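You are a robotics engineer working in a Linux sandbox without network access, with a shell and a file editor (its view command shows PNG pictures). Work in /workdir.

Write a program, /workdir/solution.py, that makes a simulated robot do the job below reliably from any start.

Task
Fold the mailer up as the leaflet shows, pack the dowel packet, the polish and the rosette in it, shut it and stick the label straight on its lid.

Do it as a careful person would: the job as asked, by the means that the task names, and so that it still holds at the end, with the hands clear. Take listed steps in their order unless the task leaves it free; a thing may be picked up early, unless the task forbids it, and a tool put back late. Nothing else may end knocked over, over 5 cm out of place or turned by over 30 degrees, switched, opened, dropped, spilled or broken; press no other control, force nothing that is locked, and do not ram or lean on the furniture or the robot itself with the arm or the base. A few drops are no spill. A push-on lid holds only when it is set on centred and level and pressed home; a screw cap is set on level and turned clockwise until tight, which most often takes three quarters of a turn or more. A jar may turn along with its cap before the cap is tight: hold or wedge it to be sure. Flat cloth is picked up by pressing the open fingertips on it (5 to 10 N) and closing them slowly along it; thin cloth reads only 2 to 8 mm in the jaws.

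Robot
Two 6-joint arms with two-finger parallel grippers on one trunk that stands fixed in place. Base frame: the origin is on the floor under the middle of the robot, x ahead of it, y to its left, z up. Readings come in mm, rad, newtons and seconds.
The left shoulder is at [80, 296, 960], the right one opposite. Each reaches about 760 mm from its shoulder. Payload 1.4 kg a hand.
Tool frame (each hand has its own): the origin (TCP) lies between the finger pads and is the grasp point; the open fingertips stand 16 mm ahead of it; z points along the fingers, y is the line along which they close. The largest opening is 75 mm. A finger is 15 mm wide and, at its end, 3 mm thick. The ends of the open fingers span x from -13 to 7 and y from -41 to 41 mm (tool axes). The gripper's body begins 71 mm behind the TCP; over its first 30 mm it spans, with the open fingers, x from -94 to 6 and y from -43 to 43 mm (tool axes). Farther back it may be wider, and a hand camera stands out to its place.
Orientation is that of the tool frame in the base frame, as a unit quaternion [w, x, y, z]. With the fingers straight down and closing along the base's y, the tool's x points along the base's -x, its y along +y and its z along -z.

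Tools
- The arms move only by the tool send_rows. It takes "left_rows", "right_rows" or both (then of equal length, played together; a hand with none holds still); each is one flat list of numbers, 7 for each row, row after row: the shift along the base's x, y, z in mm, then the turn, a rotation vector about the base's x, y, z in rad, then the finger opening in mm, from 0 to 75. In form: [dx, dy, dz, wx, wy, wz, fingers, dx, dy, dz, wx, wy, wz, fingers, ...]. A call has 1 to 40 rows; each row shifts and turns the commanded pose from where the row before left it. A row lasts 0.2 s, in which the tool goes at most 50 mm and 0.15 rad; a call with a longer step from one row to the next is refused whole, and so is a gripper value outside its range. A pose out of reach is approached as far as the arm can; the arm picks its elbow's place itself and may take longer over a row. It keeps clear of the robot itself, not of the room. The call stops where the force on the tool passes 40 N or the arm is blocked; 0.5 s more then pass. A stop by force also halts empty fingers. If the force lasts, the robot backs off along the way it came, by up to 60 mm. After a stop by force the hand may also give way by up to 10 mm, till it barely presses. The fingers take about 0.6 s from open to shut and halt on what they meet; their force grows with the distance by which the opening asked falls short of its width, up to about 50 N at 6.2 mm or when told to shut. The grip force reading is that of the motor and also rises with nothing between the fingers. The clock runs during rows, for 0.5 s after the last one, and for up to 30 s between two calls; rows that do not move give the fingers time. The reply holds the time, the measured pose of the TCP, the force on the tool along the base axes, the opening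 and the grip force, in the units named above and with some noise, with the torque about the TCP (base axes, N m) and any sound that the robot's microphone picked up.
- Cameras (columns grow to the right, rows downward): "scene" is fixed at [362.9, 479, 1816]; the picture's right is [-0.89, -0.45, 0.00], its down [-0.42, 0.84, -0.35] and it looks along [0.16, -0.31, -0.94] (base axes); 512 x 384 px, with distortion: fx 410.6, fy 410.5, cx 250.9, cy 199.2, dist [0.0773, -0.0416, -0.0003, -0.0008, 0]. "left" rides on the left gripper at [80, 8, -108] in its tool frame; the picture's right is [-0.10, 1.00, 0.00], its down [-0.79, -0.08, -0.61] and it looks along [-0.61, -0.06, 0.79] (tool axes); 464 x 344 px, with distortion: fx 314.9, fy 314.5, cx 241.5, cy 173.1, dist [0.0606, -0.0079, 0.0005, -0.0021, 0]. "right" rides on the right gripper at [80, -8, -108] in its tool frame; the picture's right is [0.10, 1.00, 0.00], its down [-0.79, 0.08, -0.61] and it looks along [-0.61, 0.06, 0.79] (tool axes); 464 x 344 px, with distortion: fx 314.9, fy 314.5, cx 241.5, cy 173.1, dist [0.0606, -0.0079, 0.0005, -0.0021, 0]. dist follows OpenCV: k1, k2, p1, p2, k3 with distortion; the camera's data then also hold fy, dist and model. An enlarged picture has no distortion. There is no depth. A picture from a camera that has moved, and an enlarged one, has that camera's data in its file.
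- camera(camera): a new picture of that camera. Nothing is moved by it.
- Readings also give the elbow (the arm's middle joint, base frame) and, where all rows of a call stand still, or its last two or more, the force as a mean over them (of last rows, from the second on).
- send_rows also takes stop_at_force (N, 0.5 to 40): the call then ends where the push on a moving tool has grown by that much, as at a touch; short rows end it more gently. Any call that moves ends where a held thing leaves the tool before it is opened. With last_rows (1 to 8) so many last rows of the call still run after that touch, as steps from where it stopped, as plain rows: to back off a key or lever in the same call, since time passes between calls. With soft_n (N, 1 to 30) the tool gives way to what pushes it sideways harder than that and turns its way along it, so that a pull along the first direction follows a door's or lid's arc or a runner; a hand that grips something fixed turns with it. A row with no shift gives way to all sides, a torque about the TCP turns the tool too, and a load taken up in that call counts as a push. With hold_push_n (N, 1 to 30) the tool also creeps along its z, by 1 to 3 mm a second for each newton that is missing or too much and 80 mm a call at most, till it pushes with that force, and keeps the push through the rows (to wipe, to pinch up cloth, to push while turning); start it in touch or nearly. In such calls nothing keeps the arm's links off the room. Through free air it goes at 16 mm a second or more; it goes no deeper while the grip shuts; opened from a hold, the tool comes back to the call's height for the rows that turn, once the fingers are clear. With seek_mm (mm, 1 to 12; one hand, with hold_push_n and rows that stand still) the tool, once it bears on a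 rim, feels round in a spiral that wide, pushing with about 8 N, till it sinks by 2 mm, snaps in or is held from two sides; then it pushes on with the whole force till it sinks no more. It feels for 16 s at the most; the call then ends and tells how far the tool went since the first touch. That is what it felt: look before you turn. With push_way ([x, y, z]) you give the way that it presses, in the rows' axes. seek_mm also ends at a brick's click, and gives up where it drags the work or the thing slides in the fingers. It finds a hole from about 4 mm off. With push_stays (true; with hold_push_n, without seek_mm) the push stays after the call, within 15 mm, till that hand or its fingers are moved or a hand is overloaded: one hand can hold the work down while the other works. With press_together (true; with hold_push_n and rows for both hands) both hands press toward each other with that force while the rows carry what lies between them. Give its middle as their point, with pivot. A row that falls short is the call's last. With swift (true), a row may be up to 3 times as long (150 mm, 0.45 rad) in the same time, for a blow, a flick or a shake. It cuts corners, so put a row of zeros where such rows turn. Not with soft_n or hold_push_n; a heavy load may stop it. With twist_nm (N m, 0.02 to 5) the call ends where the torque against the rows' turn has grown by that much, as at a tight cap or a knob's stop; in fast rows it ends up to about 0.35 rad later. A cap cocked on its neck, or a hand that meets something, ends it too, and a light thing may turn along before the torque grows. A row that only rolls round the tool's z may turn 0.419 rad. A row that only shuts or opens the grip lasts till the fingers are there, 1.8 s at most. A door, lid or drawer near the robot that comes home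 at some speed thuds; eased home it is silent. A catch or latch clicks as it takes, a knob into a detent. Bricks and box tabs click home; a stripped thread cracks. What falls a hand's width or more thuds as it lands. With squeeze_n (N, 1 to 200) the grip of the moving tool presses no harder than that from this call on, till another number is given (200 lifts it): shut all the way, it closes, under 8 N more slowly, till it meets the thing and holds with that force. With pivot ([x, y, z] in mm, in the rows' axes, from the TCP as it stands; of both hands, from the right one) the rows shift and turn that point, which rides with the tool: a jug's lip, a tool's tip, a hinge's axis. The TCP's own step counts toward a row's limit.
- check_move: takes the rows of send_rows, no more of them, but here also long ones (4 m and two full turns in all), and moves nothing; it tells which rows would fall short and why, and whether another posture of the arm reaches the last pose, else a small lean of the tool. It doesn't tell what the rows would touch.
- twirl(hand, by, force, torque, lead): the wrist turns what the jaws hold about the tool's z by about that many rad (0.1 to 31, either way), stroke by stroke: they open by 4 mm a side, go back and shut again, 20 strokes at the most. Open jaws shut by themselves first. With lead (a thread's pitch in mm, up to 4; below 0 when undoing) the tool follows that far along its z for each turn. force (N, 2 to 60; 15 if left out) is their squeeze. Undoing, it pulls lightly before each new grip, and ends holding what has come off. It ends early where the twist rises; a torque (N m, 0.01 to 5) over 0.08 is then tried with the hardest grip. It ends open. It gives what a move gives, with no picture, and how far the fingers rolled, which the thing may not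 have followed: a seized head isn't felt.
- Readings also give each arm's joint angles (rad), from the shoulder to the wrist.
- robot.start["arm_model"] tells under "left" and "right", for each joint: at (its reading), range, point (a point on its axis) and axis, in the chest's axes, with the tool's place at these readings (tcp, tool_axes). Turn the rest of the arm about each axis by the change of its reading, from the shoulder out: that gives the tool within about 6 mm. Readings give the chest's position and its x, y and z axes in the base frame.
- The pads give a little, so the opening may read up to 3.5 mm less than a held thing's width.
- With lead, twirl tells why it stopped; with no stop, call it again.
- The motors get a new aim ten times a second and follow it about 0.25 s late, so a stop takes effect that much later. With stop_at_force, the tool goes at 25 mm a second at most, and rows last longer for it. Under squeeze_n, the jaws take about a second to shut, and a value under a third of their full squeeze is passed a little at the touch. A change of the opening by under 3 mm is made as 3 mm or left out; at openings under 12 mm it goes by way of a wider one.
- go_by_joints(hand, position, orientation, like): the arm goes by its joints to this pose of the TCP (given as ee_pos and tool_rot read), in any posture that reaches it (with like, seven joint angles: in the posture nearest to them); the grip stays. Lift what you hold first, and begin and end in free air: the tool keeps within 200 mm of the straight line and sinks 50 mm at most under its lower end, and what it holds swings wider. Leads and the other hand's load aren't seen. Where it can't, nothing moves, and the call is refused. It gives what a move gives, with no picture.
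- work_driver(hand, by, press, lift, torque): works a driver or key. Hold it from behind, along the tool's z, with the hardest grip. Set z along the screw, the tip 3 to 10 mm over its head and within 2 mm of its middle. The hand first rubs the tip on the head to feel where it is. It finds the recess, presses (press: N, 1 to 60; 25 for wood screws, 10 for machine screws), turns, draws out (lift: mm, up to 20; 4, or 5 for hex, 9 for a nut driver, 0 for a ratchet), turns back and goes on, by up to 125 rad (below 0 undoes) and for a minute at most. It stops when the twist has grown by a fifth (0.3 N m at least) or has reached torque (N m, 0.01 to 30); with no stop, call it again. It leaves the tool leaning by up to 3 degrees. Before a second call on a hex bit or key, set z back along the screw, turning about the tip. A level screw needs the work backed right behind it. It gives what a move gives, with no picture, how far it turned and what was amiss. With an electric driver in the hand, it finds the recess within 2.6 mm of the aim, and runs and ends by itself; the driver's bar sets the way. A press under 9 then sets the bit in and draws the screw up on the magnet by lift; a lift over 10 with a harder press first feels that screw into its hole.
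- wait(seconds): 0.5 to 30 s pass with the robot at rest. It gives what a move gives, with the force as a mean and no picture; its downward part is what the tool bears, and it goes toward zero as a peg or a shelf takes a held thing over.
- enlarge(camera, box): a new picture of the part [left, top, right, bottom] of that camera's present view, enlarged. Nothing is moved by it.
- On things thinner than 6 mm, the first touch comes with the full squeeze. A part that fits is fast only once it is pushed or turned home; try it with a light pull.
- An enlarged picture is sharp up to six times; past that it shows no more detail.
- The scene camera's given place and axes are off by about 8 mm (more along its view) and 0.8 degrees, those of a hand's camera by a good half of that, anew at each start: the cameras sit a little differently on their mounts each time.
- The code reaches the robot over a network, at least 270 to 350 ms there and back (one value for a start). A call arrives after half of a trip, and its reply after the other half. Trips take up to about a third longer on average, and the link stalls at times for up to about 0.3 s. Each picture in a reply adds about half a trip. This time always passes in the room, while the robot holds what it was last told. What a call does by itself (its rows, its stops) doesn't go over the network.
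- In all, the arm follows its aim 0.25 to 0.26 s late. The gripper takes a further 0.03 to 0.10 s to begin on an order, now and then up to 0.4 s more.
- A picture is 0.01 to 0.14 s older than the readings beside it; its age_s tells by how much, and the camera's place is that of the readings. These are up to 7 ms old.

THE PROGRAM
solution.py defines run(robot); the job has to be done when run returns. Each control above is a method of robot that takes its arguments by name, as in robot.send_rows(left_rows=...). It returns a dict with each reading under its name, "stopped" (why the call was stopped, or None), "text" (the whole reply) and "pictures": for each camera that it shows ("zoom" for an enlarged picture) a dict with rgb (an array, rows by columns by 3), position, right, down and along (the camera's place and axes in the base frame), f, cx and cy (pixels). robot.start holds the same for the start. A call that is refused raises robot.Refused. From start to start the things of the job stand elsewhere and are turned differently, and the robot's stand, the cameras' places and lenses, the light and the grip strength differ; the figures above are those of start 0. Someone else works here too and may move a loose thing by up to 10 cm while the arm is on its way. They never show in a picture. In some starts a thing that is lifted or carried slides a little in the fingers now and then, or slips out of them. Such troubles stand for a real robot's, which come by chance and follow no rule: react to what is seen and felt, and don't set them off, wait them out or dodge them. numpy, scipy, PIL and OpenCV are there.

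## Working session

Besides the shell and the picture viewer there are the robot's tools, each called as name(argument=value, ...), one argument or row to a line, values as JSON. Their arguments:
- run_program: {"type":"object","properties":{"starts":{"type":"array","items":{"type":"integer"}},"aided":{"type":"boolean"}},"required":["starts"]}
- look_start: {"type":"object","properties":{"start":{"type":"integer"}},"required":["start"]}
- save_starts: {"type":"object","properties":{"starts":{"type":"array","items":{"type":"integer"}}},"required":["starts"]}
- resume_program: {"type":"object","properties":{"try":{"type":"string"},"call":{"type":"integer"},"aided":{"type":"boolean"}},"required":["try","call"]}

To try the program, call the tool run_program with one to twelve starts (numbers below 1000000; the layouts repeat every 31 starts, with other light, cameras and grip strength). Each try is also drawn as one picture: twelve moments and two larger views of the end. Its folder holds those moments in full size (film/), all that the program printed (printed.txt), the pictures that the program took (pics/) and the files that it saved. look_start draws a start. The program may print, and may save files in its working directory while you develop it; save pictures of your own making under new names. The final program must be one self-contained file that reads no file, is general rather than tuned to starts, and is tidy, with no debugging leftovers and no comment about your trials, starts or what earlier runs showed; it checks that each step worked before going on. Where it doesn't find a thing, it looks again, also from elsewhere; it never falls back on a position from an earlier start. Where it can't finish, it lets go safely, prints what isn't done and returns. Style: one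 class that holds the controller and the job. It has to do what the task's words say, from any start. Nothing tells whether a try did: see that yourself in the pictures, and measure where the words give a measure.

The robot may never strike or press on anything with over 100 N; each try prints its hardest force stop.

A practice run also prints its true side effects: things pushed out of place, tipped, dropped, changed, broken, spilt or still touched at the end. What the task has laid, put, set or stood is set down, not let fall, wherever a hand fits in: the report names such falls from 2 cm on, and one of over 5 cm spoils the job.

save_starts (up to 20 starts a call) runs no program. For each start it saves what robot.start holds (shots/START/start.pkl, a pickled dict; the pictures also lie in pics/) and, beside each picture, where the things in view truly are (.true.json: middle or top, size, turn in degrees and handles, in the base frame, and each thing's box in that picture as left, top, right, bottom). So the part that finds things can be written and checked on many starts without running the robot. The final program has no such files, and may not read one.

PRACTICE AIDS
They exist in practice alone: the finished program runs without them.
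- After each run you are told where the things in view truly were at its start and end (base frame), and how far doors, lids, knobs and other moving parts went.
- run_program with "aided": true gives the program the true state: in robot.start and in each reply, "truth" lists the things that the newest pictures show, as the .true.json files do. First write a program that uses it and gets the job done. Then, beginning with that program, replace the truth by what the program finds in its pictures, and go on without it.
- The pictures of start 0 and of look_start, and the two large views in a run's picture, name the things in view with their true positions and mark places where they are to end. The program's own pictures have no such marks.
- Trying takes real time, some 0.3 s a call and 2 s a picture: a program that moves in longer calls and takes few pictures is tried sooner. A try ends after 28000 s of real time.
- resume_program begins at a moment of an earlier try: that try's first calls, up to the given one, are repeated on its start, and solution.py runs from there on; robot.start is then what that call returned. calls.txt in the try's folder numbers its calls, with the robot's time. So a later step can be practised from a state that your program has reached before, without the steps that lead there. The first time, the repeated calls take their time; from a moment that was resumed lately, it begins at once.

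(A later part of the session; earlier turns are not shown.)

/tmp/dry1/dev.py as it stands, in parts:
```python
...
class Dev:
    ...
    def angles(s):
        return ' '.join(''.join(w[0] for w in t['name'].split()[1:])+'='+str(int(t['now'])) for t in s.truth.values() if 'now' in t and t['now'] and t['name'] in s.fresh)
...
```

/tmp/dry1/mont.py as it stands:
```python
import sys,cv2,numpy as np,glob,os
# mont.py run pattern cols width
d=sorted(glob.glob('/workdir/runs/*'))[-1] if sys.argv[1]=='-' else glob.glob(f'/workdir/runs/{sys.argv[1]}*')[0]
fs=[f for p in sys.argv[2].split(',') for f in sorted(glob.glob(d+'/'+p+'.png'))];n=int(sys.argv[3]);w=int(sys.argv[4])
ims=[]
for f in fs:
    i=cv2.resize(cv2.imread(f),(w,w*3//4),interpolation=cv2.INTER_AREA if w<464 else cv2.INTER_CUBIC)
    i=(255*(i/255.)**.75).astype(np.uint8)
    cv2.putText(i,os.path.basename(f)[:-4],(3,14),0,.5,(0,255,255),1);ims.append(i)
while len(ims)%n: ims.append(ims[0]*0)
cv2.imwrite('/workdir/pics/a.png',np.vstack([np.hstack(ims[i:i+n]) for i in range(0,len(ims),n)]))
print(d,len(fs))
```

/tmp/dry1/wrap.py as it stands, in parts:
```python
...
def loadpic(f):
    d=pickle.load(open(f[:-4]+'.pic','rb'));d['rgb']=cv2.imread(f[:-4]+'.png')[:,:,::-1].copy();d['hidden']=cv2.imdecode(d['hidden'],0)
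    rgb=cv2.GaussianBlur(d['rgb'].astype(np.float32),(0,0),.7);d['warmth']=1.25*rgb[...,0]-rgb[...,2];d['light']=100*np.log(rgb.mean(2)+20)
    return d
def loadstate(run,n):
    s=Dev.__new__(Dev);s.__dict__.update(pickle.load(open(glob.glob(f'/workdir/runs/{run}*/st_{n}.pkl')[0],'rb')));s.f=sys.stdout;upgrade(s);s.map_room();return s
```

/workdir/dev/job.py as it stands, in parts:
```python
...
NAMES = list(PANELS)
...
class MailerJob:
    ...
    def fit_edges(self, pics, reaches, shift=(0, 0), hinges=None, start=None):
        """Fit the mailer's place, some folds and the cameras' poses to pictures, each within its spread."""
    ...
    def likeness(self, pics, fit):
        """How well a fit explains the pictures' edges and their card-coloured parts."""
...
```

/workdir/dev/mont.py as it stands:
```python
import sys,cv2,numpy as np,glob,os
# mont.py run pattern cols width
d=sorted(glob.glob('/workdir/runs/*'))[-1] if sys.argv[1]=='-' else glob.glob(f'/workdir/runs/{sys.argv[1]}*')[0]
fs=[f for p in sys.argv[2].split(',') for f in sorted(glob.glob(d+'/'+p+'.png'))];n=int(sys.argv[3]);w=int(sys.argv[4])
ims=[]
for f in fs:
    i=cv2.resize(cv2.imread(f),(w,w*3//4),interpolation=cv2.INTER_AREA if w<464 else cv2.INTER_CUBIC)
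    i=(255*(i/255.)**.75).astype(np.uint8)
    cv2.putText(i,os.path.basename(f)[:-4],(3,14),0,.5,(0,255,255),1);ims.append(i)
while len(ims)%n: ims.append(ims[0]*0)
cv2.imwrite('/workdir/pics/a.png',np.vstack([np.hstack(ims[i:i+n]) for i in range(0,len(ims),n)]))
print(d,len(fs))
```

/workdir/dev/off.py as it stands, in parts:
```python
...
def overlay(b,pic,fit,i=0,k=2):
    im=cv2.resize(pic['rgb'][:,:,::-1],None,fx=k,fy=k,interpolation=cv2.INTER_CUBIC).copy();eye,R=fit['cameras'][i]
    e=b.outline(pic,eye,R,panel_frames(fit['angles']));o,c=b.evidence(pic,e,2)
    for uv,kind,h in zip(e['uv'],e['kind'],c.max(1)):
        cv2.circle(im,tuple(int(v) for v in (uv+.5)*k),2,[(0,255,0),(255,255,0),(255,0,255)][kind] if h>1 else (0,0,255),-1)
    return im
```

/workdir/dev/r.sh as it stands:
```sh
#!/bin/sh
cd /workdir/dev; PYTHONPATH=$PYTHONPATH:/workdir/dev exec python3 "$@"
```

View /workdir/runs/090_start20/film.png

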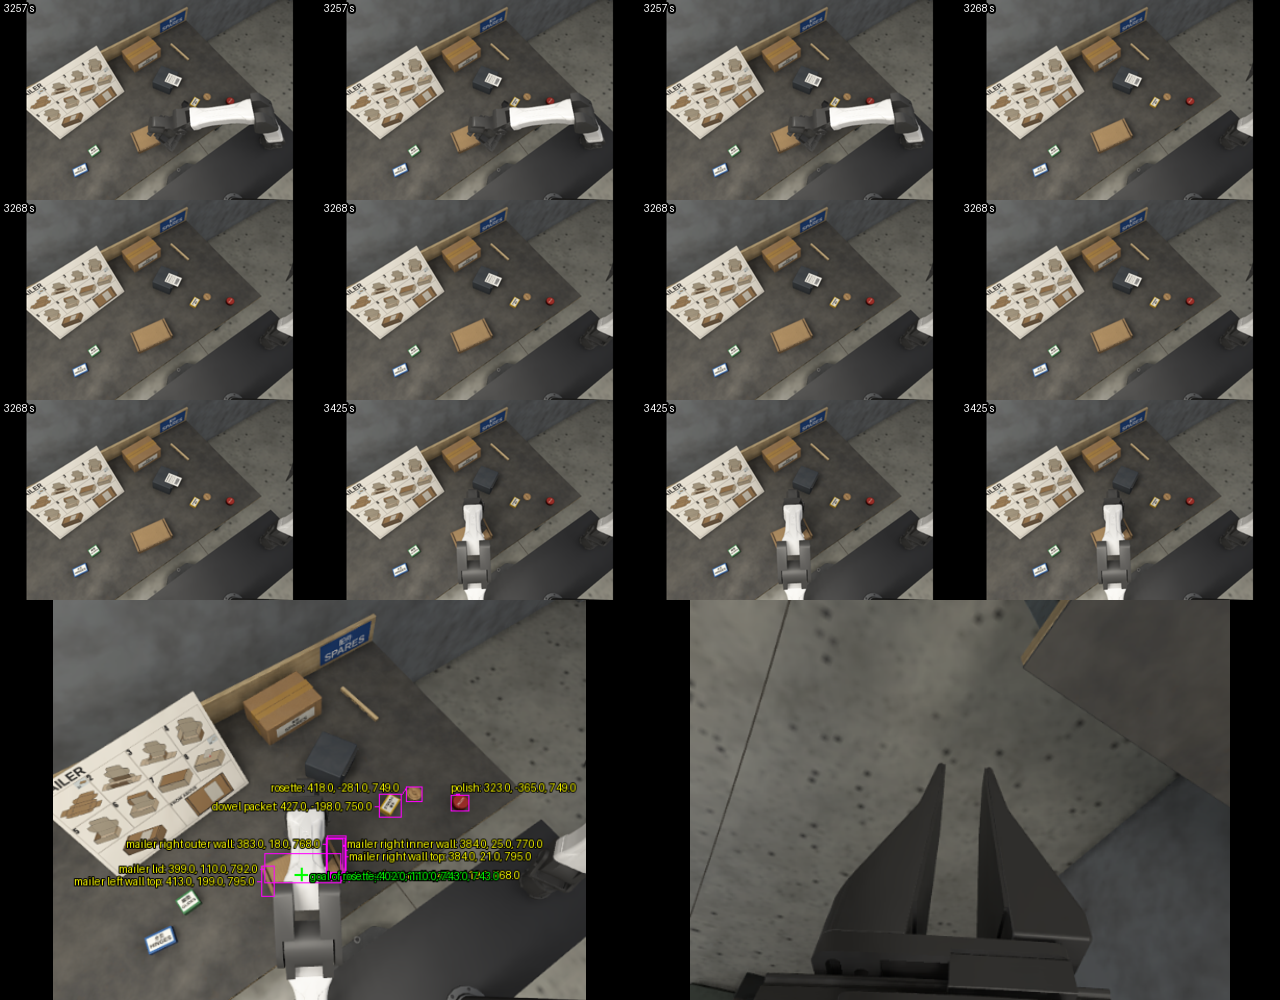

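```bash
cd /workdir/dev; python3 mont.py 090 'p1168s,p1171s,p1173s,p1177s,p1183s,p1186l' 3 512; cat src/45_inspect.py src/30_vision.py
```

```text
/workdir/runs/090_start20 6

    # ---------------------------------------------------------------- inspecting the folds

    def likeness(self, pics, fit):
        """How well a fit explains the pictures' edges and their card-coloured parts."""
        total, frames = (fit["hit"] - 0.5).sum(), panel_frames(fit["angles"])
        for pic, (eye, R) in zip(pics, fit["cameras"]):
            if "card" not in pic:
                uv = np.argwhere(pic["hidden"][::7, ::7] == 0)[:, ::-1] * 7.0
                _, red, yellow = self.tints(pic)
                card = np.clip(np.minimum(red / 0.08, yellow / 0.12), 0, 1)
                pic["card"] = rays(uv, pic) @ pic["R"], sample(card, uv) - 0.5
            total += 0.6 * pic["card"][1][cast(eye, pic["card"][0] @ R.T, frames)[0] >= 0].sum()
        return total

    def match(self, pics, starts, names):
        """The fit that explains the pictures best; where a panel fits badly, its crease is tried at other angles."""
        def attempt(start, reaches, shift):
            angles, caught = dict(start["angles"]), []
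            for side in SIDES:
                angles.update(side_wall(side, angles[f"{side} outer wall"], bend_of(angles, side)))
                if locked(angles, side):
                    angles.update(side_wall(side, 89, 178), **dict.fromkeys(row_and_ears(side), 89))
                    caught += [*row_and_ears(side), f"{side} inner wall"]
            if len(caught) == 8:
                angles.update({"front wall": 89.5, "back wall": 89.5})
                caught += ["front wall", "back wall"]
                if angles["lid"] > 30 and min(self.best[wing] for wing in LID_FLAPS[1:]) > 78:
                    angles.update(dict.fromkeys(LID_FLAPS[1:], 89))
                    caught += LID_FLAPS[1:]
                if angles["lid"] > 70:
                    angles.update(lid=min(angles["lid"], 91), tuck=180 - min(angles["lid"], 91))
                    caught.append("tuck")
            hinges = {name: 5 if name in names else 2.5 for name in creases if name not in caught and (
                name in names or max(abs(angles[n]) for n in (name, name.replace("inner wall", "wall top"))) > 3)}
            fit = self.fit_edges(pics, reaches, shift, hinges, {**start, "angles": angles})
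            return {**fit, "score": self.likeness(pics, fit)}

        creases = [name for name in NAMES[1:] if not name.endswith("top")]
        best = max((attempt(start, (16, 10, 6, 3, 2), (6, 2)) for start in starts), key=lambda fit: fit["score"])
        for name in creases * 2:
            own, carried = best["hit"][best["panel"] == NAMES.index(name)], best["hit"][RIDES[name][best["panel"]]]
            if all(hits.sum() >= 0.6 * len(hits) - 1 for hits in (own, carried)) and (len(own) > 5 or name not in names):
                continue
            lever = ((RIM[RIDES[name][OWNER]] - PANELS[name]["hinge"]) @ PANELS[name]["out"]).max()
            angles = np.arange(-12 * name.endswith("ear"), 116, np.clip(1100 / lever, 7, 16))
            if name.endswith("inner wall"):
                angles = np.arange(0, 181, 15) - best["angles"][name.replace("inner wall", "wall top")]
            fits = [attempt({**best, "angles": {**best["angles"], name: a}}, (9, 3), (1, 0.3)) for a in angles]
            fit = attempt(max(fits, key=lambda fit: fit["score"]), (9, 5, 3, 2), (3, 1))
            if fit["score"] > best["score"] + 3:
                best = fit
        return attempt(best, (3, 2), (3, 1))

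    def viewpoints(self, names):
        """Hands and postures from which these flaps show their angles well, the best first."""
        M, origin = box_frame(self.place)
        frames, groups = panel_frames(self.angles), {True: [], False: []}
        for name, (R, t) in frames.items():
            rim = PANELS[name]["rim"][::3] @ R.T + t
            groups[bool(set(PANELS[name]["chain"]) & set(names))].append(np.c_[rim, np.tile(R[:, 2], (len(rim), 1))])
        anchor = np.concatenate(groups[False])
        flaps, found = np.concatenate(groups[True] or [anchor]), []
        liking = (0, 1, 1, 0.3) if names else (0, 0.5, 0.9, 1)
        for hand in sorted(SIDES.keys() - self.carried):
            q, eyes, Rs = self.views(hand, origin + M @ flaps[:, :3].mean(0), 40, (250, 430), 2000)
            eyes, Rs = (eyes - origin) @ M, M.T @ Rs
            sights = flaps[:, :3] - eyes[:, None]
            facing = np.abs(dot(unit(sights), flaps[:, 3:]))
            worth = self.in_view(hand, flaps[:, :3], eyes, Rs) * np.interp(facing, (0.2, 0.4, 0.75, 1), liking)
            worth *= np.interp(np.linalg.norm(sights, axis=-1), (250, 500), (1, 0.4))
            worth *= (0.3 + np.minimum(self.in_view(hand, anchor[:, :3], eyes, Rs).mean(1), 0.7))[:, None]
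            for i in np.argsort(-worth.mean(1))[:25]:
                clear = cast(eyes[i], sights[i], frames)[1] > 0.96
                found.append(((worth[i] * clear).mean() - 0.03 * np.abs(q[i] - self.aim[hand]).max(), hand, q[i]))
        return [view[1:] for view in sorted(found, key=lambda view: -view[0])]

    def inspect(self, *outcomes):
        """Find the mailer's place and folds, from above and if need be with a hand's camera; outcomes are guesses."""
        names, tried = list({name for outcome in outcomes for name in outcome if not name.endswith("top")}), []
        starts = [dict(place=self.place, angles={**self.angles, **outcome}) for outcome in (*outcomes, {})]
        self.park(*SIDES)
        pics = [self.zoom(box_frame(self.place)[1] + 30 * Z, 560)]
        fit = max((self.fit_edges(pics, (16, 10, 6, 3, 2), (8, 3), start=start) for start in starts),
                  key=lambda fit: fit["hit"].sum())
        if fit["hit"].mean() < 0.4:
            found = self.find_blank(self.zoom(box_frame(self.place)[1], 900), np.arange(-48, 49, 4) + self.place[2])
            if found is not None:
                starts += [{**start, "place": found} for start in starts]
                pics = [self.zoom(box_frame(found)[1] + 30 * Z, 560)]
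        while True:
            fit = self.match(pics, starts, names)
            doubtful = [name for name in names if fit["spread"].get(name, 0) > 2 + 3 * ("inner" in name)
                        or (fit["angles"][name] < 25 and "inner" not in name or name in LID_FLAPS) and not tried
                        or fit["hit"][RIDES[name][fit["panel"]]].sum() < 0.5 * RIDES[name][fit["panel"]].sum()]
            self.note("match", len(pics), fit["hit"].mean() * 100, fit["score"], doubtful)
            if fit["hit"].mean() > 0.5:
                self.place, self.angles = fit["place"], fit["angles"]
                if not doubtful or len(tried) == 2:
                    return
            if len(tried) == 4 or not self.look_over(doubtful, tried):
                if fit["hit"].mean() > 0.5:
                    return
                raise Failure("the mailer cannot be made out")
            pics.append(self.look(tried[-1][0]))
            starts = [fit] + [{**start, "place": self.place} for start in starts[:len(outcomes) + 1]]

    def look_over(self, names, tried):
        """Take a hand's camera to a view of these flaps that is not among those tried."""
        for hand, q in self.viewpoints(names):
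            if not any(hand == other and np.abs(q - done).max() < 0.4 for other, done in tried):
                try:
                    self.park(OTHER[hand])
                    self.travel(hand, q, 75)
                except Failure:
                    continue
                tried.append((hand, q))
                return True
        return False

    def check_unmoved(self):
        """Fail if the scene camera shows the mailer elsewhere than it is thought to be."""
        fit = self.fit_edges([self.zoom(box_frame(self.place)[1] + 30 * Z, 560)], (9, 6, 3, 2), (4, 1.5))
        self.note("unmoved?", fit["hit"].sum(), len(fit["hit"]), fit["place"] - self.place)
        if len(fit["hit"]) > 30 and (fit["hit"].mean() < 0.35 or np.linalg.norm((fit["place"] - self.place) * [1, 1, 2]) > 8):
            raise Failure("the mailer has been moved")

    def refine(self, hand):
        """Till a hand is parked, correct its calibration by how its own camera sees the mailer."""
        pic = self.look(hand)
        fit = self.fit_edges([pic], (14, 9, 6, 4, 3, 2))
        (eye, R), (M, origin), tip = fit["cameras"][0], box_frame(self.place), self.pose(hand)[0]
        error = origin + M @ (eye + R @ ((tip - pic["at"]) @ pic["R"])) - tip
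        self.note("refine", hand, error @ M, fit["hit"].sum(), len(fit["hit"]))
        if fit["hit"].sum() < max(20, 0.4 * len(fit["hit"])) or np.linalg.norm(error) > 9:
            return self.check_unmoved()
        self.fix[hand][6:9] += error
        self.corrected[hand] += error

    def wedged(self, hand, shift, folds):
        """How far the mailer has yielded, and the tuck's angle, as the hand that straddles lid and tuck sees them."""
        pic, tip, M = self.look(hand), self.pose(hand)[0], box_frame(self.place)[0]
        starts = [dict(place=self.place + M @ shift * [1, 1, 0], angles={**self.angles, "lid": folds["lid"] + lid, "tuck": tuck})
                  for lid, tuck in [*product((-12, -6, 0, 6), (80, 92, 102, 112)), *product((-24, -12, 0), (64,))]]
        fit = max((self.fit_edges([pic], (16, 10, 6, 3, 2), (4, 1), {"lid": 6, "tuck": 8}, start) for start in starts),
                  key=lambda fit: (fit["hit"] - 0.5).sum())
        eye, R = fit["cameras"][0]
        seen = self.tip(hand) - eye - R @ ((tip - pic["at"]) @ pic["R"])
        self.note("wedged", seen, fit["angles"]["lid"], fit["angles"]["tuck"], fit["hit"].sum(), len(fit["hit"]), "prop", self.tip(OTHER[hand]))
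        if fit["hit"].mean() < 0.5:
            return shift, folds["tuck"]
        return shift + limited(seen - shift, 8), fit["angles"]["tuck"]

    # ---------------------------------------------------------------- pictures

    def camera_pose(self, hand, q, fix=None):
        fix = self.fix[hand] if fix is None else fix
        tip, R, _ = self.true_pose(hand, q, fix)
        place, axes = self.mount[hand]
        return tip + R @ (place + fix[12:15] - TIP), R @ axes @ exp(fix[15:18])

    def scene_pose(self, fix=None):
        fix = self.scene_fix if fix is None else fix
        return self.lens["scene"]["position"] + fix[:3], camera_axes(self.lens["scene"]) @ exp(fix[3:])

    def look(self, hand=None, box=None):
        """A picture of a hand's camera or the scene's, with its calibrated pose and the parts that the robot hides."""
        name = hand or "scene"
        if box is None:
            pic = self.call("camera", camera=name)["pictures"][name]
        else:
            pic = self.call("enlarge", camera=name, box=[int(v) for v in box])["pictures"]["zoom"]
        pic["hand"], pic["q"] = hand, hand and self.links(hand)
        pic["at"], pic["R"] = self.camera_pose(hand, pic["q"]) if hand else self.scene_pose()
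        pic["hidden"], pic["doubt"] = self.robot_mask(pic), (2.5, 0.008) if hand else (0.1, 1e-4)
        rgb = cv2.GaussianBlur(pic["rgb"].astype(np.float32), (0, 0), 0.7)
        pic["warmth"], pic["light"] = 1.25 * rgb[..., 0] - rgb[..., 2], 100 * np.log(rgb.mean(2) + 20)
        return pic

    def zoom(self, point, width):
        """An enlarged scene picture that spans about this many mm round a point."""
        lens, (at, R) = self.lens["scene"], self.scene_pose()
        size = np.array(lens["rgb"].shape[1::-1])
        half = size * np.clip(width * lens["f"] / np.linalg.norm(point - at) / size[0], 1 / 6, 1) / 2
        middle = np.clip(pixel((point - at) @ R, lens), half, size - half)
        return self.look(box=[*(middle - half), *(middle + half)])

    def robot_mask(self, pic):
        mask, own = np.zeros(pic["rgb"].shape[:2], np.uint8), pic["hand"]
        if own:
            fix, (place, axes) = self.fix[own], self.mount[own]
            profile = [(-8, 3, 17), (-28, 7, -11), (-53, 19, -41), (-92, 27, -58), (-92, 27, -65)]
            for s, pair in product((1, -1), zip(profile, profile[1:])):
                corners = [(x, s * (self.width(own) / 2 + y), z) for back, thick, z in pair
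                           for x in (6, back) for y in (0, thick)]
                uv = pixel((corners - place - fix[12:15]) @ axes @ exp(fix[15:18]), pic)
                cv2.fillConvexPoly(mask, cv2.convexHull(uv.astype(np.int32)), 1)
            mask[int(pic["cy"] + 0.37 * pic["f"]):] = 1
            mask = cv2.dilate(mask, disc(7 if own in self.apex else 15))
        for hand in SIDES.keys() - {own}:
            d = (self.balls(hand, self.links(hand), self.width(hand)) - pic["at"]) @ pic["R"]
            for point, radius in zip(d, RADII + 6):
                if point[2] > 0.5 * np.linalg.norm(point):
                    size = pic["f"] * radius * np.linalg.norm(point) / point[2] ** 2
                    cv2.circle(mask, tuple(int(v) for v in pixel(point, pic)), int(size), 1, -1)
        return mask

    def outline(self, pic, eye, R, frames):
        """The card's edges in view: panels, points, pixels, ways along and out in the picture, and their kinds."""
        axes, shifts = (np.array(part)[OWNER] for part in zip(*frames.values()))
        P, N = np.einsum("nij,nj->ni", axes, RIM) + shifts, np.einsum("nij,nj->ni", axes, OUTWARD)
        sight = unit(eye - P)
        face = axes[..., 2] * np.sign(dot(sight, axes[..., 2]))[:, None]
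        depth, cut_face = (P - eye) @ R[:, 2], CUT * np.maximum(dot(sight, N), 0)
        fluted = (np.abs(OUTWARD[:, 1]) > 0.75) & (CARD * cut_face * pic["f"] > 1.5 * depth)
        P = P + CARD / 2 * face * np.where(fluted, 0, np.where(cut_face > 0, -1, 1))[:, None]
        uv = pixel((P - eye) @ R, pic)
        k = np.flatnonzero((depth > 30) & (sample(pic["hidden"], uv, 1) == 0) & (CUT | (dot(sight, face) > 0.12)))
        first, far = cast(eye, P[k] - 0.5 * N[k] - eye, frames)
        k = k[(first == OWNER[k]) | ((far - 1) * depth[k] > -2)]
        d, uv, face, N = (P[k] - eye) @ R, uv[k], face[k], N[k]
        along = pixel(d + cross(N, face) @ R, pic) - uv
        out = unit(along[:, ::-1] * [1, -1] + 1e-9)
        beyond = np.where((dot(sight[k], face) > 0.2)[:, None], N, -face)
        out *= np.sign(dot(pixel(d + beyond @ R, pic) - uv, out))[:, None]
        behind, far = cast(eye, rays(uv + out * 1.3 * pic["f"] / d[:, 2:], {**pic, "R": R}), frames)
        gap = far - np.linalg.norm(d, axis=1)
        slant = np.abs(dot(face, np.array([axes[:, 2] for axes, _ in frames.values()])[behind]))
        kind = np.where(fluted[k], FLUTES, np.where(behind < 0, BARE, SHADE))
        seen = (kind != SHADE) | (behind != OWNER[k]) & ((gap > 10) | CUT[k] & (gap > -4) & (slant < 0.9))
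        return dict(panel=OWNER[k][seen], point=P[k][seen], uv=uv[seen], along=along[seen], out=out[seen], kind=kind[seen])

    @staticmethod
    def evidence(pic, edges, reach):
        """How clearly the picture shows each edge at offsets across its expected place; 1 is just enough."""
        offsets = np.arange(-reach - 1, reach + 1.01, 0.5)
        across = edges["uv"][:, None] + offsets[:, None] * edges["out"][:, None]
        bare, shade, flutes = (edges["kind"] == kind for kind in (BARE, SHADE, FLUTES))
        found = np.zeros((len(across), len(offsets) - 4))
        warmth, light = sample(pic["warmth"], across[bare], np.nan), sample(pic["light"], across[shade], np.nan)
        found[bare], found[shade] = (warmth[:, :-4] - warmth[:, 4:]) / 10, np.abs(light[:, :-4] - light[:, 4:]) / 6
        along = np.arange(-4.5, 4.6, 1.5)[:, None, None, None] * edges["along"][flutes, None]
        light = sample(pic["light"], across[flutes] + along, np.nan)
        ripple = np.nan_to_num(np.sqrt(np.mean(np.diff(light, 2, axis=0) ** 2, 0)))
        found[flutes] = uniform_filter1d(ripple, 5, axis=1)[:, 2:-2] / 6
        return offsets[2:-2], np.nan_to_num(found) * (sample(pic["hidden"], across[:, 2:-2], 1) == 0)

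    def fit_edges(self, pics, reaches, shift=(0, 0), hinges=None, start=None):
        """Fit the mailer's place, some folds and the cameras' poses to pictures, each within its spread."""
        hinges, start = hinges or {}, start or dict(place=self.place, angles=self.angles)
        n = 3 + len(hinges)
        spread = np.r_[shift[0], shift[0], shift[1], list(hinges.values()),
                       np.repeat([pic["doubt"] for pic in pics], 3)] + 1e-6
        x = np.zeros(len(spread))
        x[n:n + len(start.get("mounts", ()))] = start.get("mounts", ())

        def state():
            M, origin = box_frame(start["place"] + x[:3])
            folds = {name: start["angles"][name] + a for name, a in zip(hinges, x[3:])}
            return start["place"] + x[:3], {**start["angles"], **folds}, [
                ((pic["at"] + pic["R"] @ own[:3] - origin) @ M, M.T @ pic["R"] @ exp(own[3:]))
                for pic, own in zip(pics, x[n:].reshape(-1, 6))]

        for reach in reaches:
            (place, angles, cameras), rows = state(), []
            frames = panel_frames(angles)
            for i, (pic, (eye, R)) in enumerate(zip(pics, cameras)):
                edges = self.outline(pic, eye, R, frames)
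                offsets, clear = self.evidence(pic, edges, reach)
                j = np.argmax(np.minimum(clear, 3 + clear / 4) * np.exp(-0.5 * (offsets / reach) ** 2), 1)
                j = j.clip(1, len(offsets) - 2)
                a, b, c = (clear[np.arange(len(j)), j + step] for step in (-1, 0, 1))
                offset = offsets[j] + 0.5 * np.clip(0.5 * (a - c) / np.minimum(a - 2 * b + c, -1e-3), -1, 1)
                P, d = edges["point"], (edges["point"] - eye) @ R
                moves = [*(box_frame(place)[0][:2] @ R), np.radians(cross(Z, P)) @ R]
                for name in hinges:
                    axes, t = frames[name]
                    swing = cross(axes @ PANELS[name]["axis"], P - axes @ PANELS[name]["hinge"] - t)
                    moves.append(np.radians(swing) @ R * RIDES[name][edges["panel"], None])
                moves += [-axis for axis in (X, Y, Z)] + [-cross(axis, d) for axis in (X, Y, Z)]
                J = np.zeros((len(P), len(x)))
                J[:, np.r_[:n, n + 6 * i:n + 6 * i + 6]] = np.stack(
                    [dot(pixel(d + 1e-5 * move, pic) - edges["uv"], edges["out"]) / 1e-5 for move in moves], 1)
                weight = (b > 1) * np.where(edges["kind"] == SHADE, 0.08, 0.25)
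                rows.append((J, offset, weight, np.maximum(1.2, 0.8 * pic["f"] / d[:, 2]), edges["panel"], b))
            J, offset, weight, leeway, panel, clear = (np.concatenate(part) for part in zip(*rows))
            change = np.zeros(len(x))
            for _ in range(6):
                w = weight / (1 + ((offset - J @ change) / max(0.5, reach / 5)) ** 2) / max(0.5, reach / 3) ** 2
                H = J.T @ (J * w[:, None])
                change = np.linalg.solve(H + np.diag(spread ** -2), J.T @ (w * offset) - x * spread ** -2)
            x += change
        place, angles, cameras = state()
        return dict(place=place, angles=angles, cameras=cameras, mounts=x[n:], H=H, panel=panel,
                    spread=dict(zip(hinges, np.sqrt(np.diag(np.linalg.inv(H + np.diag(spread ** -2))))[3:])),
                    hit=np.clip(clear - 0.5, 0, 1) * (np.abs(offset - J @ change) < leeway))

    # ---------------------------------------------------------------- calibration

    def sight(self, pic):
        """Add a picture of the flat blank to the calibration's data."""
        fit = self.fit_edges([{**pic, "doubt": (20, 0.08)}], (30, 20, 12, 8, 5, 3, 2, 2))
        if fit["hit"].sum() < max(50, (0.7 if pic["hand"] else 0.4) * len(fit["hit"])):
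            return False
        slack, (eye, R) = np.repeat((0.5, 0.002) if pic["hand"] else (0.1, 1e-4), 3), fit["cameras"][0]
        spread = np.linalg.inv(fit["H"][3:, 3:] + np.diag(np.repeat((1e-3, 10.0), 3))) + np.diag(slack ** 2)
        self.sightings.append(dict(hand=pic["hand"], q=pic["q"], eye=eye, R=R,
                                   weight=np.linalg.cholesky(np.linalg.inv(spread)).T))
        return True

    def find_apexes(self, hand, pics):
        """The two fingertips' pixels, from pictures in which card lies behind them."""
        image = np.max([pic["warmth"] for pic in pics], 0)
        place, axes = self.mount[hand]
        found = []
        for s in (1, -1):
            point = vec(4, s * (self.width(hand) / 2 + 1.3), 16)
            u, v = pixel((point - place) @ axes, self.lens[hand]).astype(int)
            patch = cv2.resize(image[v - 30:v + 40, u - 30:u + 30], None, fx=4, fy=4, interpolation=cv2.INTER_CUBIC)
            dark = (patch < np.percentile(patch, [3, 60]).mean()).astype(np.uint8)
            _, labels, stats, _ = cv2.connectedComponentsWithStats(dark)
            ys, xs = np.nonzero(labels == 1 + np.argmax(stats[1:, cv2.CC_STAT_AREA]))
            top = ys < ys.min() + 10
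            if ys.min() == 0 or np.ptp(xs[top]) > 50:
                return
            found.append((point, vec(u - 30 + (xs[top].mean() + 0.5) / 4 - 0.5, v - 30 + ys.min() / 4 - 0.5)))
        self.apex[hand] = found

    def calibrate(self):
        """Fit both arms' errors, the cameras' mounts and the blank's place to all sightings."""
        n = len(ARM_ERRORS)
        scale = np.r_[ARM_ERRORS, ARM_ERRORS, [9.0] * 3, [0.012] * 3, 100, 100, 30]
        usual = np.r_[ARM_USUAL, ARM_USUAL, np.zeros(6), self.place]

        def split(y):
            x = usual + y * scale
            return {"left": x[:n], "right": x[n:2 * n]}, x[2 * n:-3], x[-3:]

        def misfit(y):
            fixes, scene_fix, place = split(y)
            (M, origin), out = box_frame(place), [y]
            for s in self.sightings:
                at, R = self.camera_pose(s["hand"], s["q"], fixes[s["hand"]]) if s["hand"] else self.scene_pose(scene_fix)
                e = s["weight"] @ np.r_[((at - origin) @ M - s["eye"]) @ s["R"], log(s["R"].T @ M.T @ R)]
                out.append(e / (1 + e @ e / 30) ** 0.25)
            for hand, found in self.apex.items():
                for point, uv in found:
                    d = (point - self.mount[hand][0] - fixes[hand][12:15]) @ self.mount[hand][1] @ exp(fixes[hand][15:18])
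                    out.append((pixel(d, self.lens[hand]) - uv) / 0.4)
            return np.concatenate(out)

        start = (np.r_[self.fix["left"], self.fix["right"], self.scene_fix, self.place] - usual) / scale
        fit = least_squares(misfit, start, max_nfev=8, xtol=1e-3, ftol=1e-3)
        self.fix, self.scene_fix, self.place = split(fit.x)
        return fit.cost

    def views(self, hand, target, spread, distances, count=4000):
        """Random postures whose camera looks at about a point: joint angles, camera places and axes."""
        place, axes = self.mount[hand]
        Rs = leaning(self.rng, 55, count)
        gaze = Rs @ axes @ unit(vec(0, -0.22, 1))
        eyes = target + self.rng.uniform(-spread, spread, (count, 3)) * [1, 1, 0]
        eyes -= gaze * self.rng.uniform(*distances, (count, 1))
        q, slack = self.solve(hand, eyes - Rs @ (place - TIP), Rs)
        k = np.flatnonzero((slack > 0.2) & (gaze[:, 2] < -0.5))
        k = k[self.gaps(self.balls(hand, q[k], self.grip[hand]), *self.surroundings(hand)).min(1) > 35]
        return q[k], eyes[k], Rs[k] @ axes

    def in_view(self, hand, points, eyes, Rs):
        """Which points fall into the part of the picture that is free of the fingers, for each of the views."""
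        lens = self.lens[hand]
        d = (points - eyes[:, None]) @ Rs
        uv = pixel(d, lens)
        return (d[..., 2] > 60) & (uv > 10).all(-1) & (uv < (2 * lens["cx"] - 20, 1.1 * lens["cy"])).all(-1)

    def survey(self, hand, count=10):
        """Photograph the flat blank from varied postures of this hand, and calibrate."""
        M, origin = box_frame(self.place)
        rim = np.concatenate([panel["rim"][::3] for panel in PANELS.values()]) @ M.T + origin
        q, eyes, Rs = self.views(hand, origin + M @ BALANCE, 90, (230, 400))
        seen = self.in_view(hand, rim, eyes, Rs) & (np.linalg.norm(rim - eyes[:, None], axis=-1) < 480)
        shares = seen.mean(1) * (Rs[:, 2, 2] < -0.6)
        k = np.flatnonzero(shares > min(0.3, 0.5 * shares.max()))[:8 * count]
        if len(k) < count:
            raise Failure(f"the {hand} camera cannot see the blank")
        q, scale, chosen = q[k], vec(2, 2, 1, 1, 1, 0.6), [np.argmax(shares[k])]
        while len(chosen) < count:
            chosen.append(np.argmax(cdist(q * scale, q[chosen] * scale).min(1)))
        pics, good = [], 0
        while chosen:
            nearest = min(chosen, key=lambda i: np.abs(q[i] - self.aim[hand]).max()) if pics else chosen[0]
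            chosen.remove(nearest)
            self.travel(hand, q[nearest], 75)
            pics.append(self.look(hand))
            good += self.sight(pics[-1])
            if len(pics) in (1, 3):
                self.calibrate()
        self.find_apexes(hand, pics)
        cost = self.calibrate()
        self.note("survey", hand, good, cost, hand in self.apex)
        if good < count / 2:
            raise Failure(f"the {hand} camera does not make out the blank")
```

View /workdir/pics/a.png

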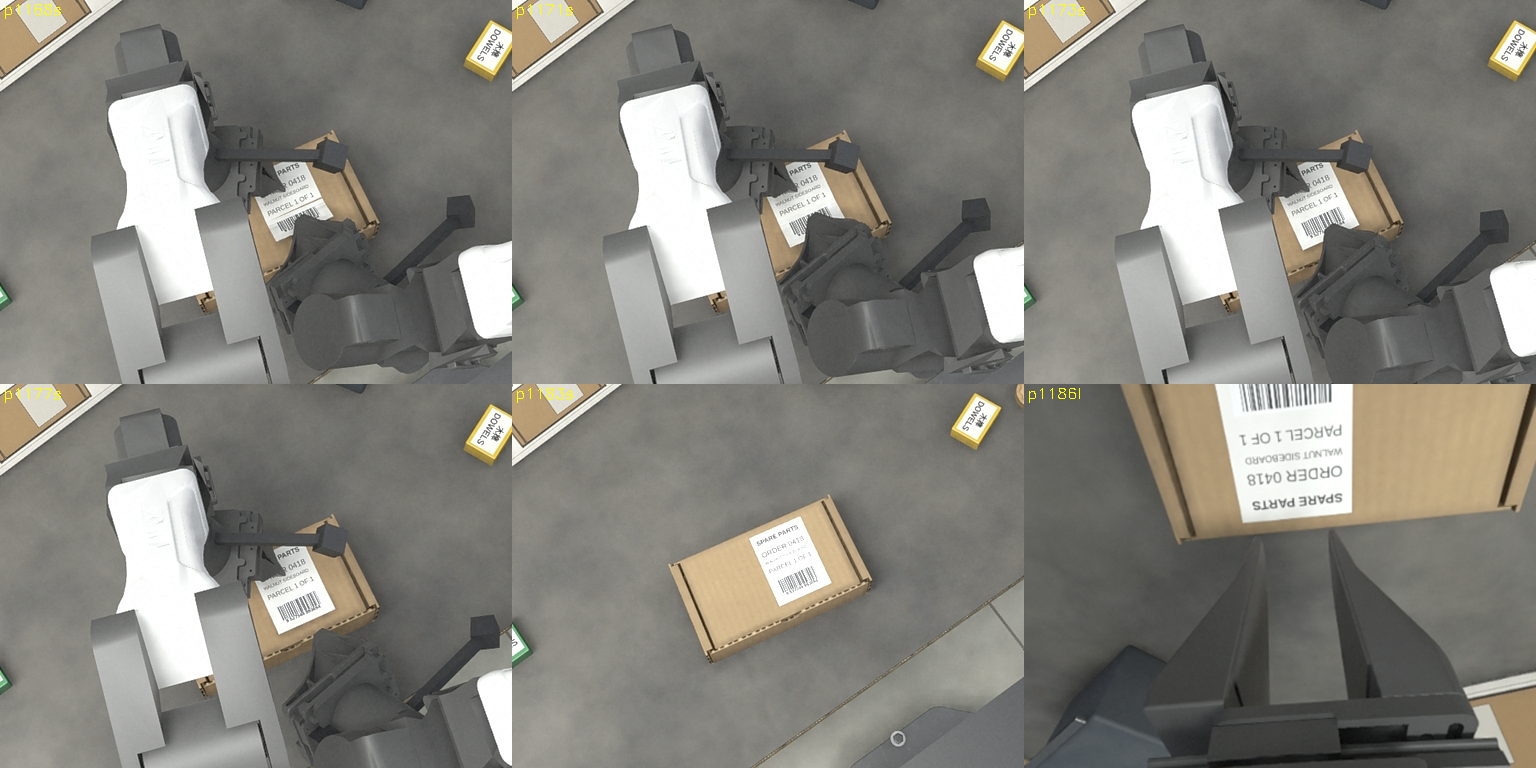

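```bash
cd /workdir/dev; sed -n 1,200p off.py | cut -c1-200; cat > /tmp/t1.py <<'EOF'
from wrap import *
import off
b=loadstate('090',1179);print(b.place,{k:round(v) for k,v in b.angles.items()})
pic=loadpic('/workdir/runs/090_start20/p1183s.png')
ims=[]
for ang in ({},dict(lid=22,tuck=28,**{'left wing':87,'right wing':110})):
    f=b.fit_edges([pic],(16,10,6,3,2),(6,2),{},dict(place=b.place,angles={**b.angles,**ang}))
    print(f['place'],f['hit'].sum(),len(f['hit']),b.likeness([pic],f),{n:(round(f['hit'][f['panel']==i].sum()),(f['panel']==i).sum()) for i,n in enumerate(NAMES) if (f['panel']==i).any()})
    ims.append(off.overlay(b,pic,f))
cv2.imwrite('/workdir/pics/a.png',np.hstack(ims))
EOF
./r.sh /tmp/t1.py
```

```text
from wrap import *
class Fake:
    class Refused(Exception): pass
    def __init__(s,i): s.start=pickle.load(open(f'/workdir/shots/{i}/start.pkl','rb'))
    def camera(s,camera): return dict(pictures={camera:dict(s.start['pictures'][camera])})
    def enlarge(s,camera,box):
        p=dict(s.start['pictures'][camera]);p['rgb']=p['rgb'];return dict(pictures={'zoom':p})
def fake(i):
    b=MailerJob(Fake(i));T=json.load(open(glob.glob(f'/workdir/shots/{i}/pics/*scene*.true.json')[0]))
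    return b,{t['name']:t for t in (T if isinstance(T,list) else T['things'])}
def sheet(ims,n,name='a'):
    ims=list(ims)
    while len(ims)%n: ims.append(ims[0]*0)
    cv2.imwrite(f'/workdir/pics/{name}.png',np.vstack([np.hstack(ims[i:i+n]) for i in range(0,len(ims),n)]))
LAY=pickle.load(open('/workdir/dev/layouts.pkl','rb'))
def world(i):
    b,T=fake(i);L=LAY[i];b.place=L['place'].copy();b.edge=L['edge'];b.end=L['end'];c=L['clutter'];b.clutter=c[(c[:,0]>b.edge+360)|((c[:,1]>380)&(c[:,2]<770)&(c[:,0]>b.edge+120))]
    b.note=lambda *a:print('   ',*map(fmt,a))
    if 'label' in T: b.note_label((vec(*T['label']['centre']),T['label']['yaw']-90))
    else: b.note_label((vec(T['label feeder']['centre'][0]-43,T['label feeder']['centre'][1],815),180))
    b.things={n:dict(middle=vec(*T[n]['centre']),yaw=T[n]['yaw'],points=block(T[n]['centre'],THINGS[n],T[n]['yaw'])) for n in THINGS if n in T}
    b.map_room();return b
def diag(b,w,place,room=None,top=3):
    M,o=box_frame(place)
    for hand in SIDES:
        q,sl=b.solve(hand,o+w['tip']@M.T,M@w['R']);balls=b.balls(hand,q,w['opening'])
        G=np.stack([b.gaps(balls[:,i],c,place,touch=TOUCH) for i,c in enumerate(w['cards'])],1)
        sp=np.minimum(G.min((1,2)),80*sl.min(1)-2.6)
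        for i in np.argsort(-sp)[:top]:
            s_,k=np.unravel_index(G[i].argmin(),G[i].shape);lo,hi=b.chain[hand]['range'].T;j=sl[i].argmin()
            print(hand,i,w.get('settings',[0]*999)[i],'gap',G[i].min().round(1),'stop',s_,'ball',k,HAND[k].tolist() if k<len(HAND) else ARM[k-len(HAND)],'at',((balls[i,s_,k]-o)@M).round(),'slack',sl[i
        if w['holds']: print('  holds for',OTHER[hand],len(b.rate(OTHER[hand],w['holds'],place)[0]),'of',len(w['holds']['tip']))
def diag2(b,work,place,top=4):
    holds=work['holds'];M,origin=box_frame(place)
    for hand in SIDES:
        k,spare,balls=b.rate(hand,work,place)
        if not len(k): continue
        j,free,others=b.rate(OTHER[hand],holds,place)
        if not len(j): continue
        for i in np.argsort(-(np.minimum(spare,15)-work['cost'][k]))[:top]:
            path,radii=balls[i].reshape(-1,3),np.tile(RADII,len(balls[i]))
            D=(cdist(others[:,0].reshape(-1,3),path)-radii).reshape(len(j),len(RADII),-1)-RADII[None,:,None]
            ap=D.min((1,2));n=ap.argmax();a,c=np.unravel_index(D[n].argmin(),D[n].shape)
            press=needed_press(holds['tip'][j,0],work['tip'][k[i]],work['force'][k[i]])
            print(hand,work['settings'][k[i]],'apart',ap[n].round(1),'holder ball',a,'worker stop,ball',divmod(c,len(RADII)),'press',press[n].round(1),press.min().round(1),holds['tip'][j[n],0].round()
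def overlay(b,pic,fit,i=0,k=2):
    im=cv2.resize(pic['rgb'][:,:,::-1],None,fx=k,fy=k,interpolation=cv2.INTER_CUBIC).copy();eye,R=fit['cameras'][i]
    e=b.outline(pic,eye,R,panel_frames(fit['angles']));o,c=b.evidence(pic,e,2)
    for uv,kind,h in zip(e['uv'],e['kind'],c.max(1)):
        cv2.circle(im,tuple(int(v) for v in (uv+.5)*k),2,[(0,255,0),(255,255,0),(255,0,255)][kind] if h>1 else (0,0,255),-1)
    return im
[398.23390705 108.42459051 -99.74011793] {'front wall': 90, 'back wall': 90, 'lid': 90, 'tuck': 90, 'left front ear': 89, 'right front ear': 89, 'left back ear': 89, 'right back ear': 89, 'left wing': 89, 'right wing': 89, 'left outer wall': 89, 'right outer wall': 89, 'left wall top': 86, 'right wall top': 86, 'left inner wall': 92, 'right inner wall': 92}
[398.26322082 108.29308699 -99.96862423] 283.1099557876587 464 115.67431735992432 {'base': (0, np.int64(1)), 'front wall': (83, np.int64(99)), 'back wall': (0, np.int64(5)), 'lid': (74, np.int64(126)), 'tuck': (15, np.int64(47)), 'left front ear': (2, np.int64(3)), 'right front ear': (1, np.int64(2)), 'right back ear': (0, np.int64(1)), 'left wing': (17, np.int64(21)), 'left outer wall': (1, np.int64(16)), 'right outer wall': (11, np.int64(15)), 'left wall top': (26, np.int64(49)), 'right wall top': (26, np.int64(49)), 'left inner wall': (11, np.int64(13)), 'right inner wall': (16, np.int64(17))}
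[ 399.39007644  107.6736438  -100.04326468] 236.24125587940216 391 104.79077064990997 {'base': (0, np.int64(1)), 'front wall': (67, np.int64(103)), 'back wall': (0, np.int64(3)), 'lid': (2, np.int64(4)), 'tuck': (59, np.int64(89)), 'left front ear': (1, np.int64(3)), 'right front ear': (1, np.int64(2)), 'right back ear': (0, np.int64(1)), 'left wing': (26, np.int64(31)), 'right wing': (2, np.int64(5)), 'left outer wall': (1, np.int64(15)), 'right outer wall': (12, np.int64(13)), 'left wall top': (24, np.int64(49)), 'right wall top': (18, np.int64(35)), 'left inner wall': (9, np.int64(12)), 'right inner wall': (15, np.int64(25))}
```

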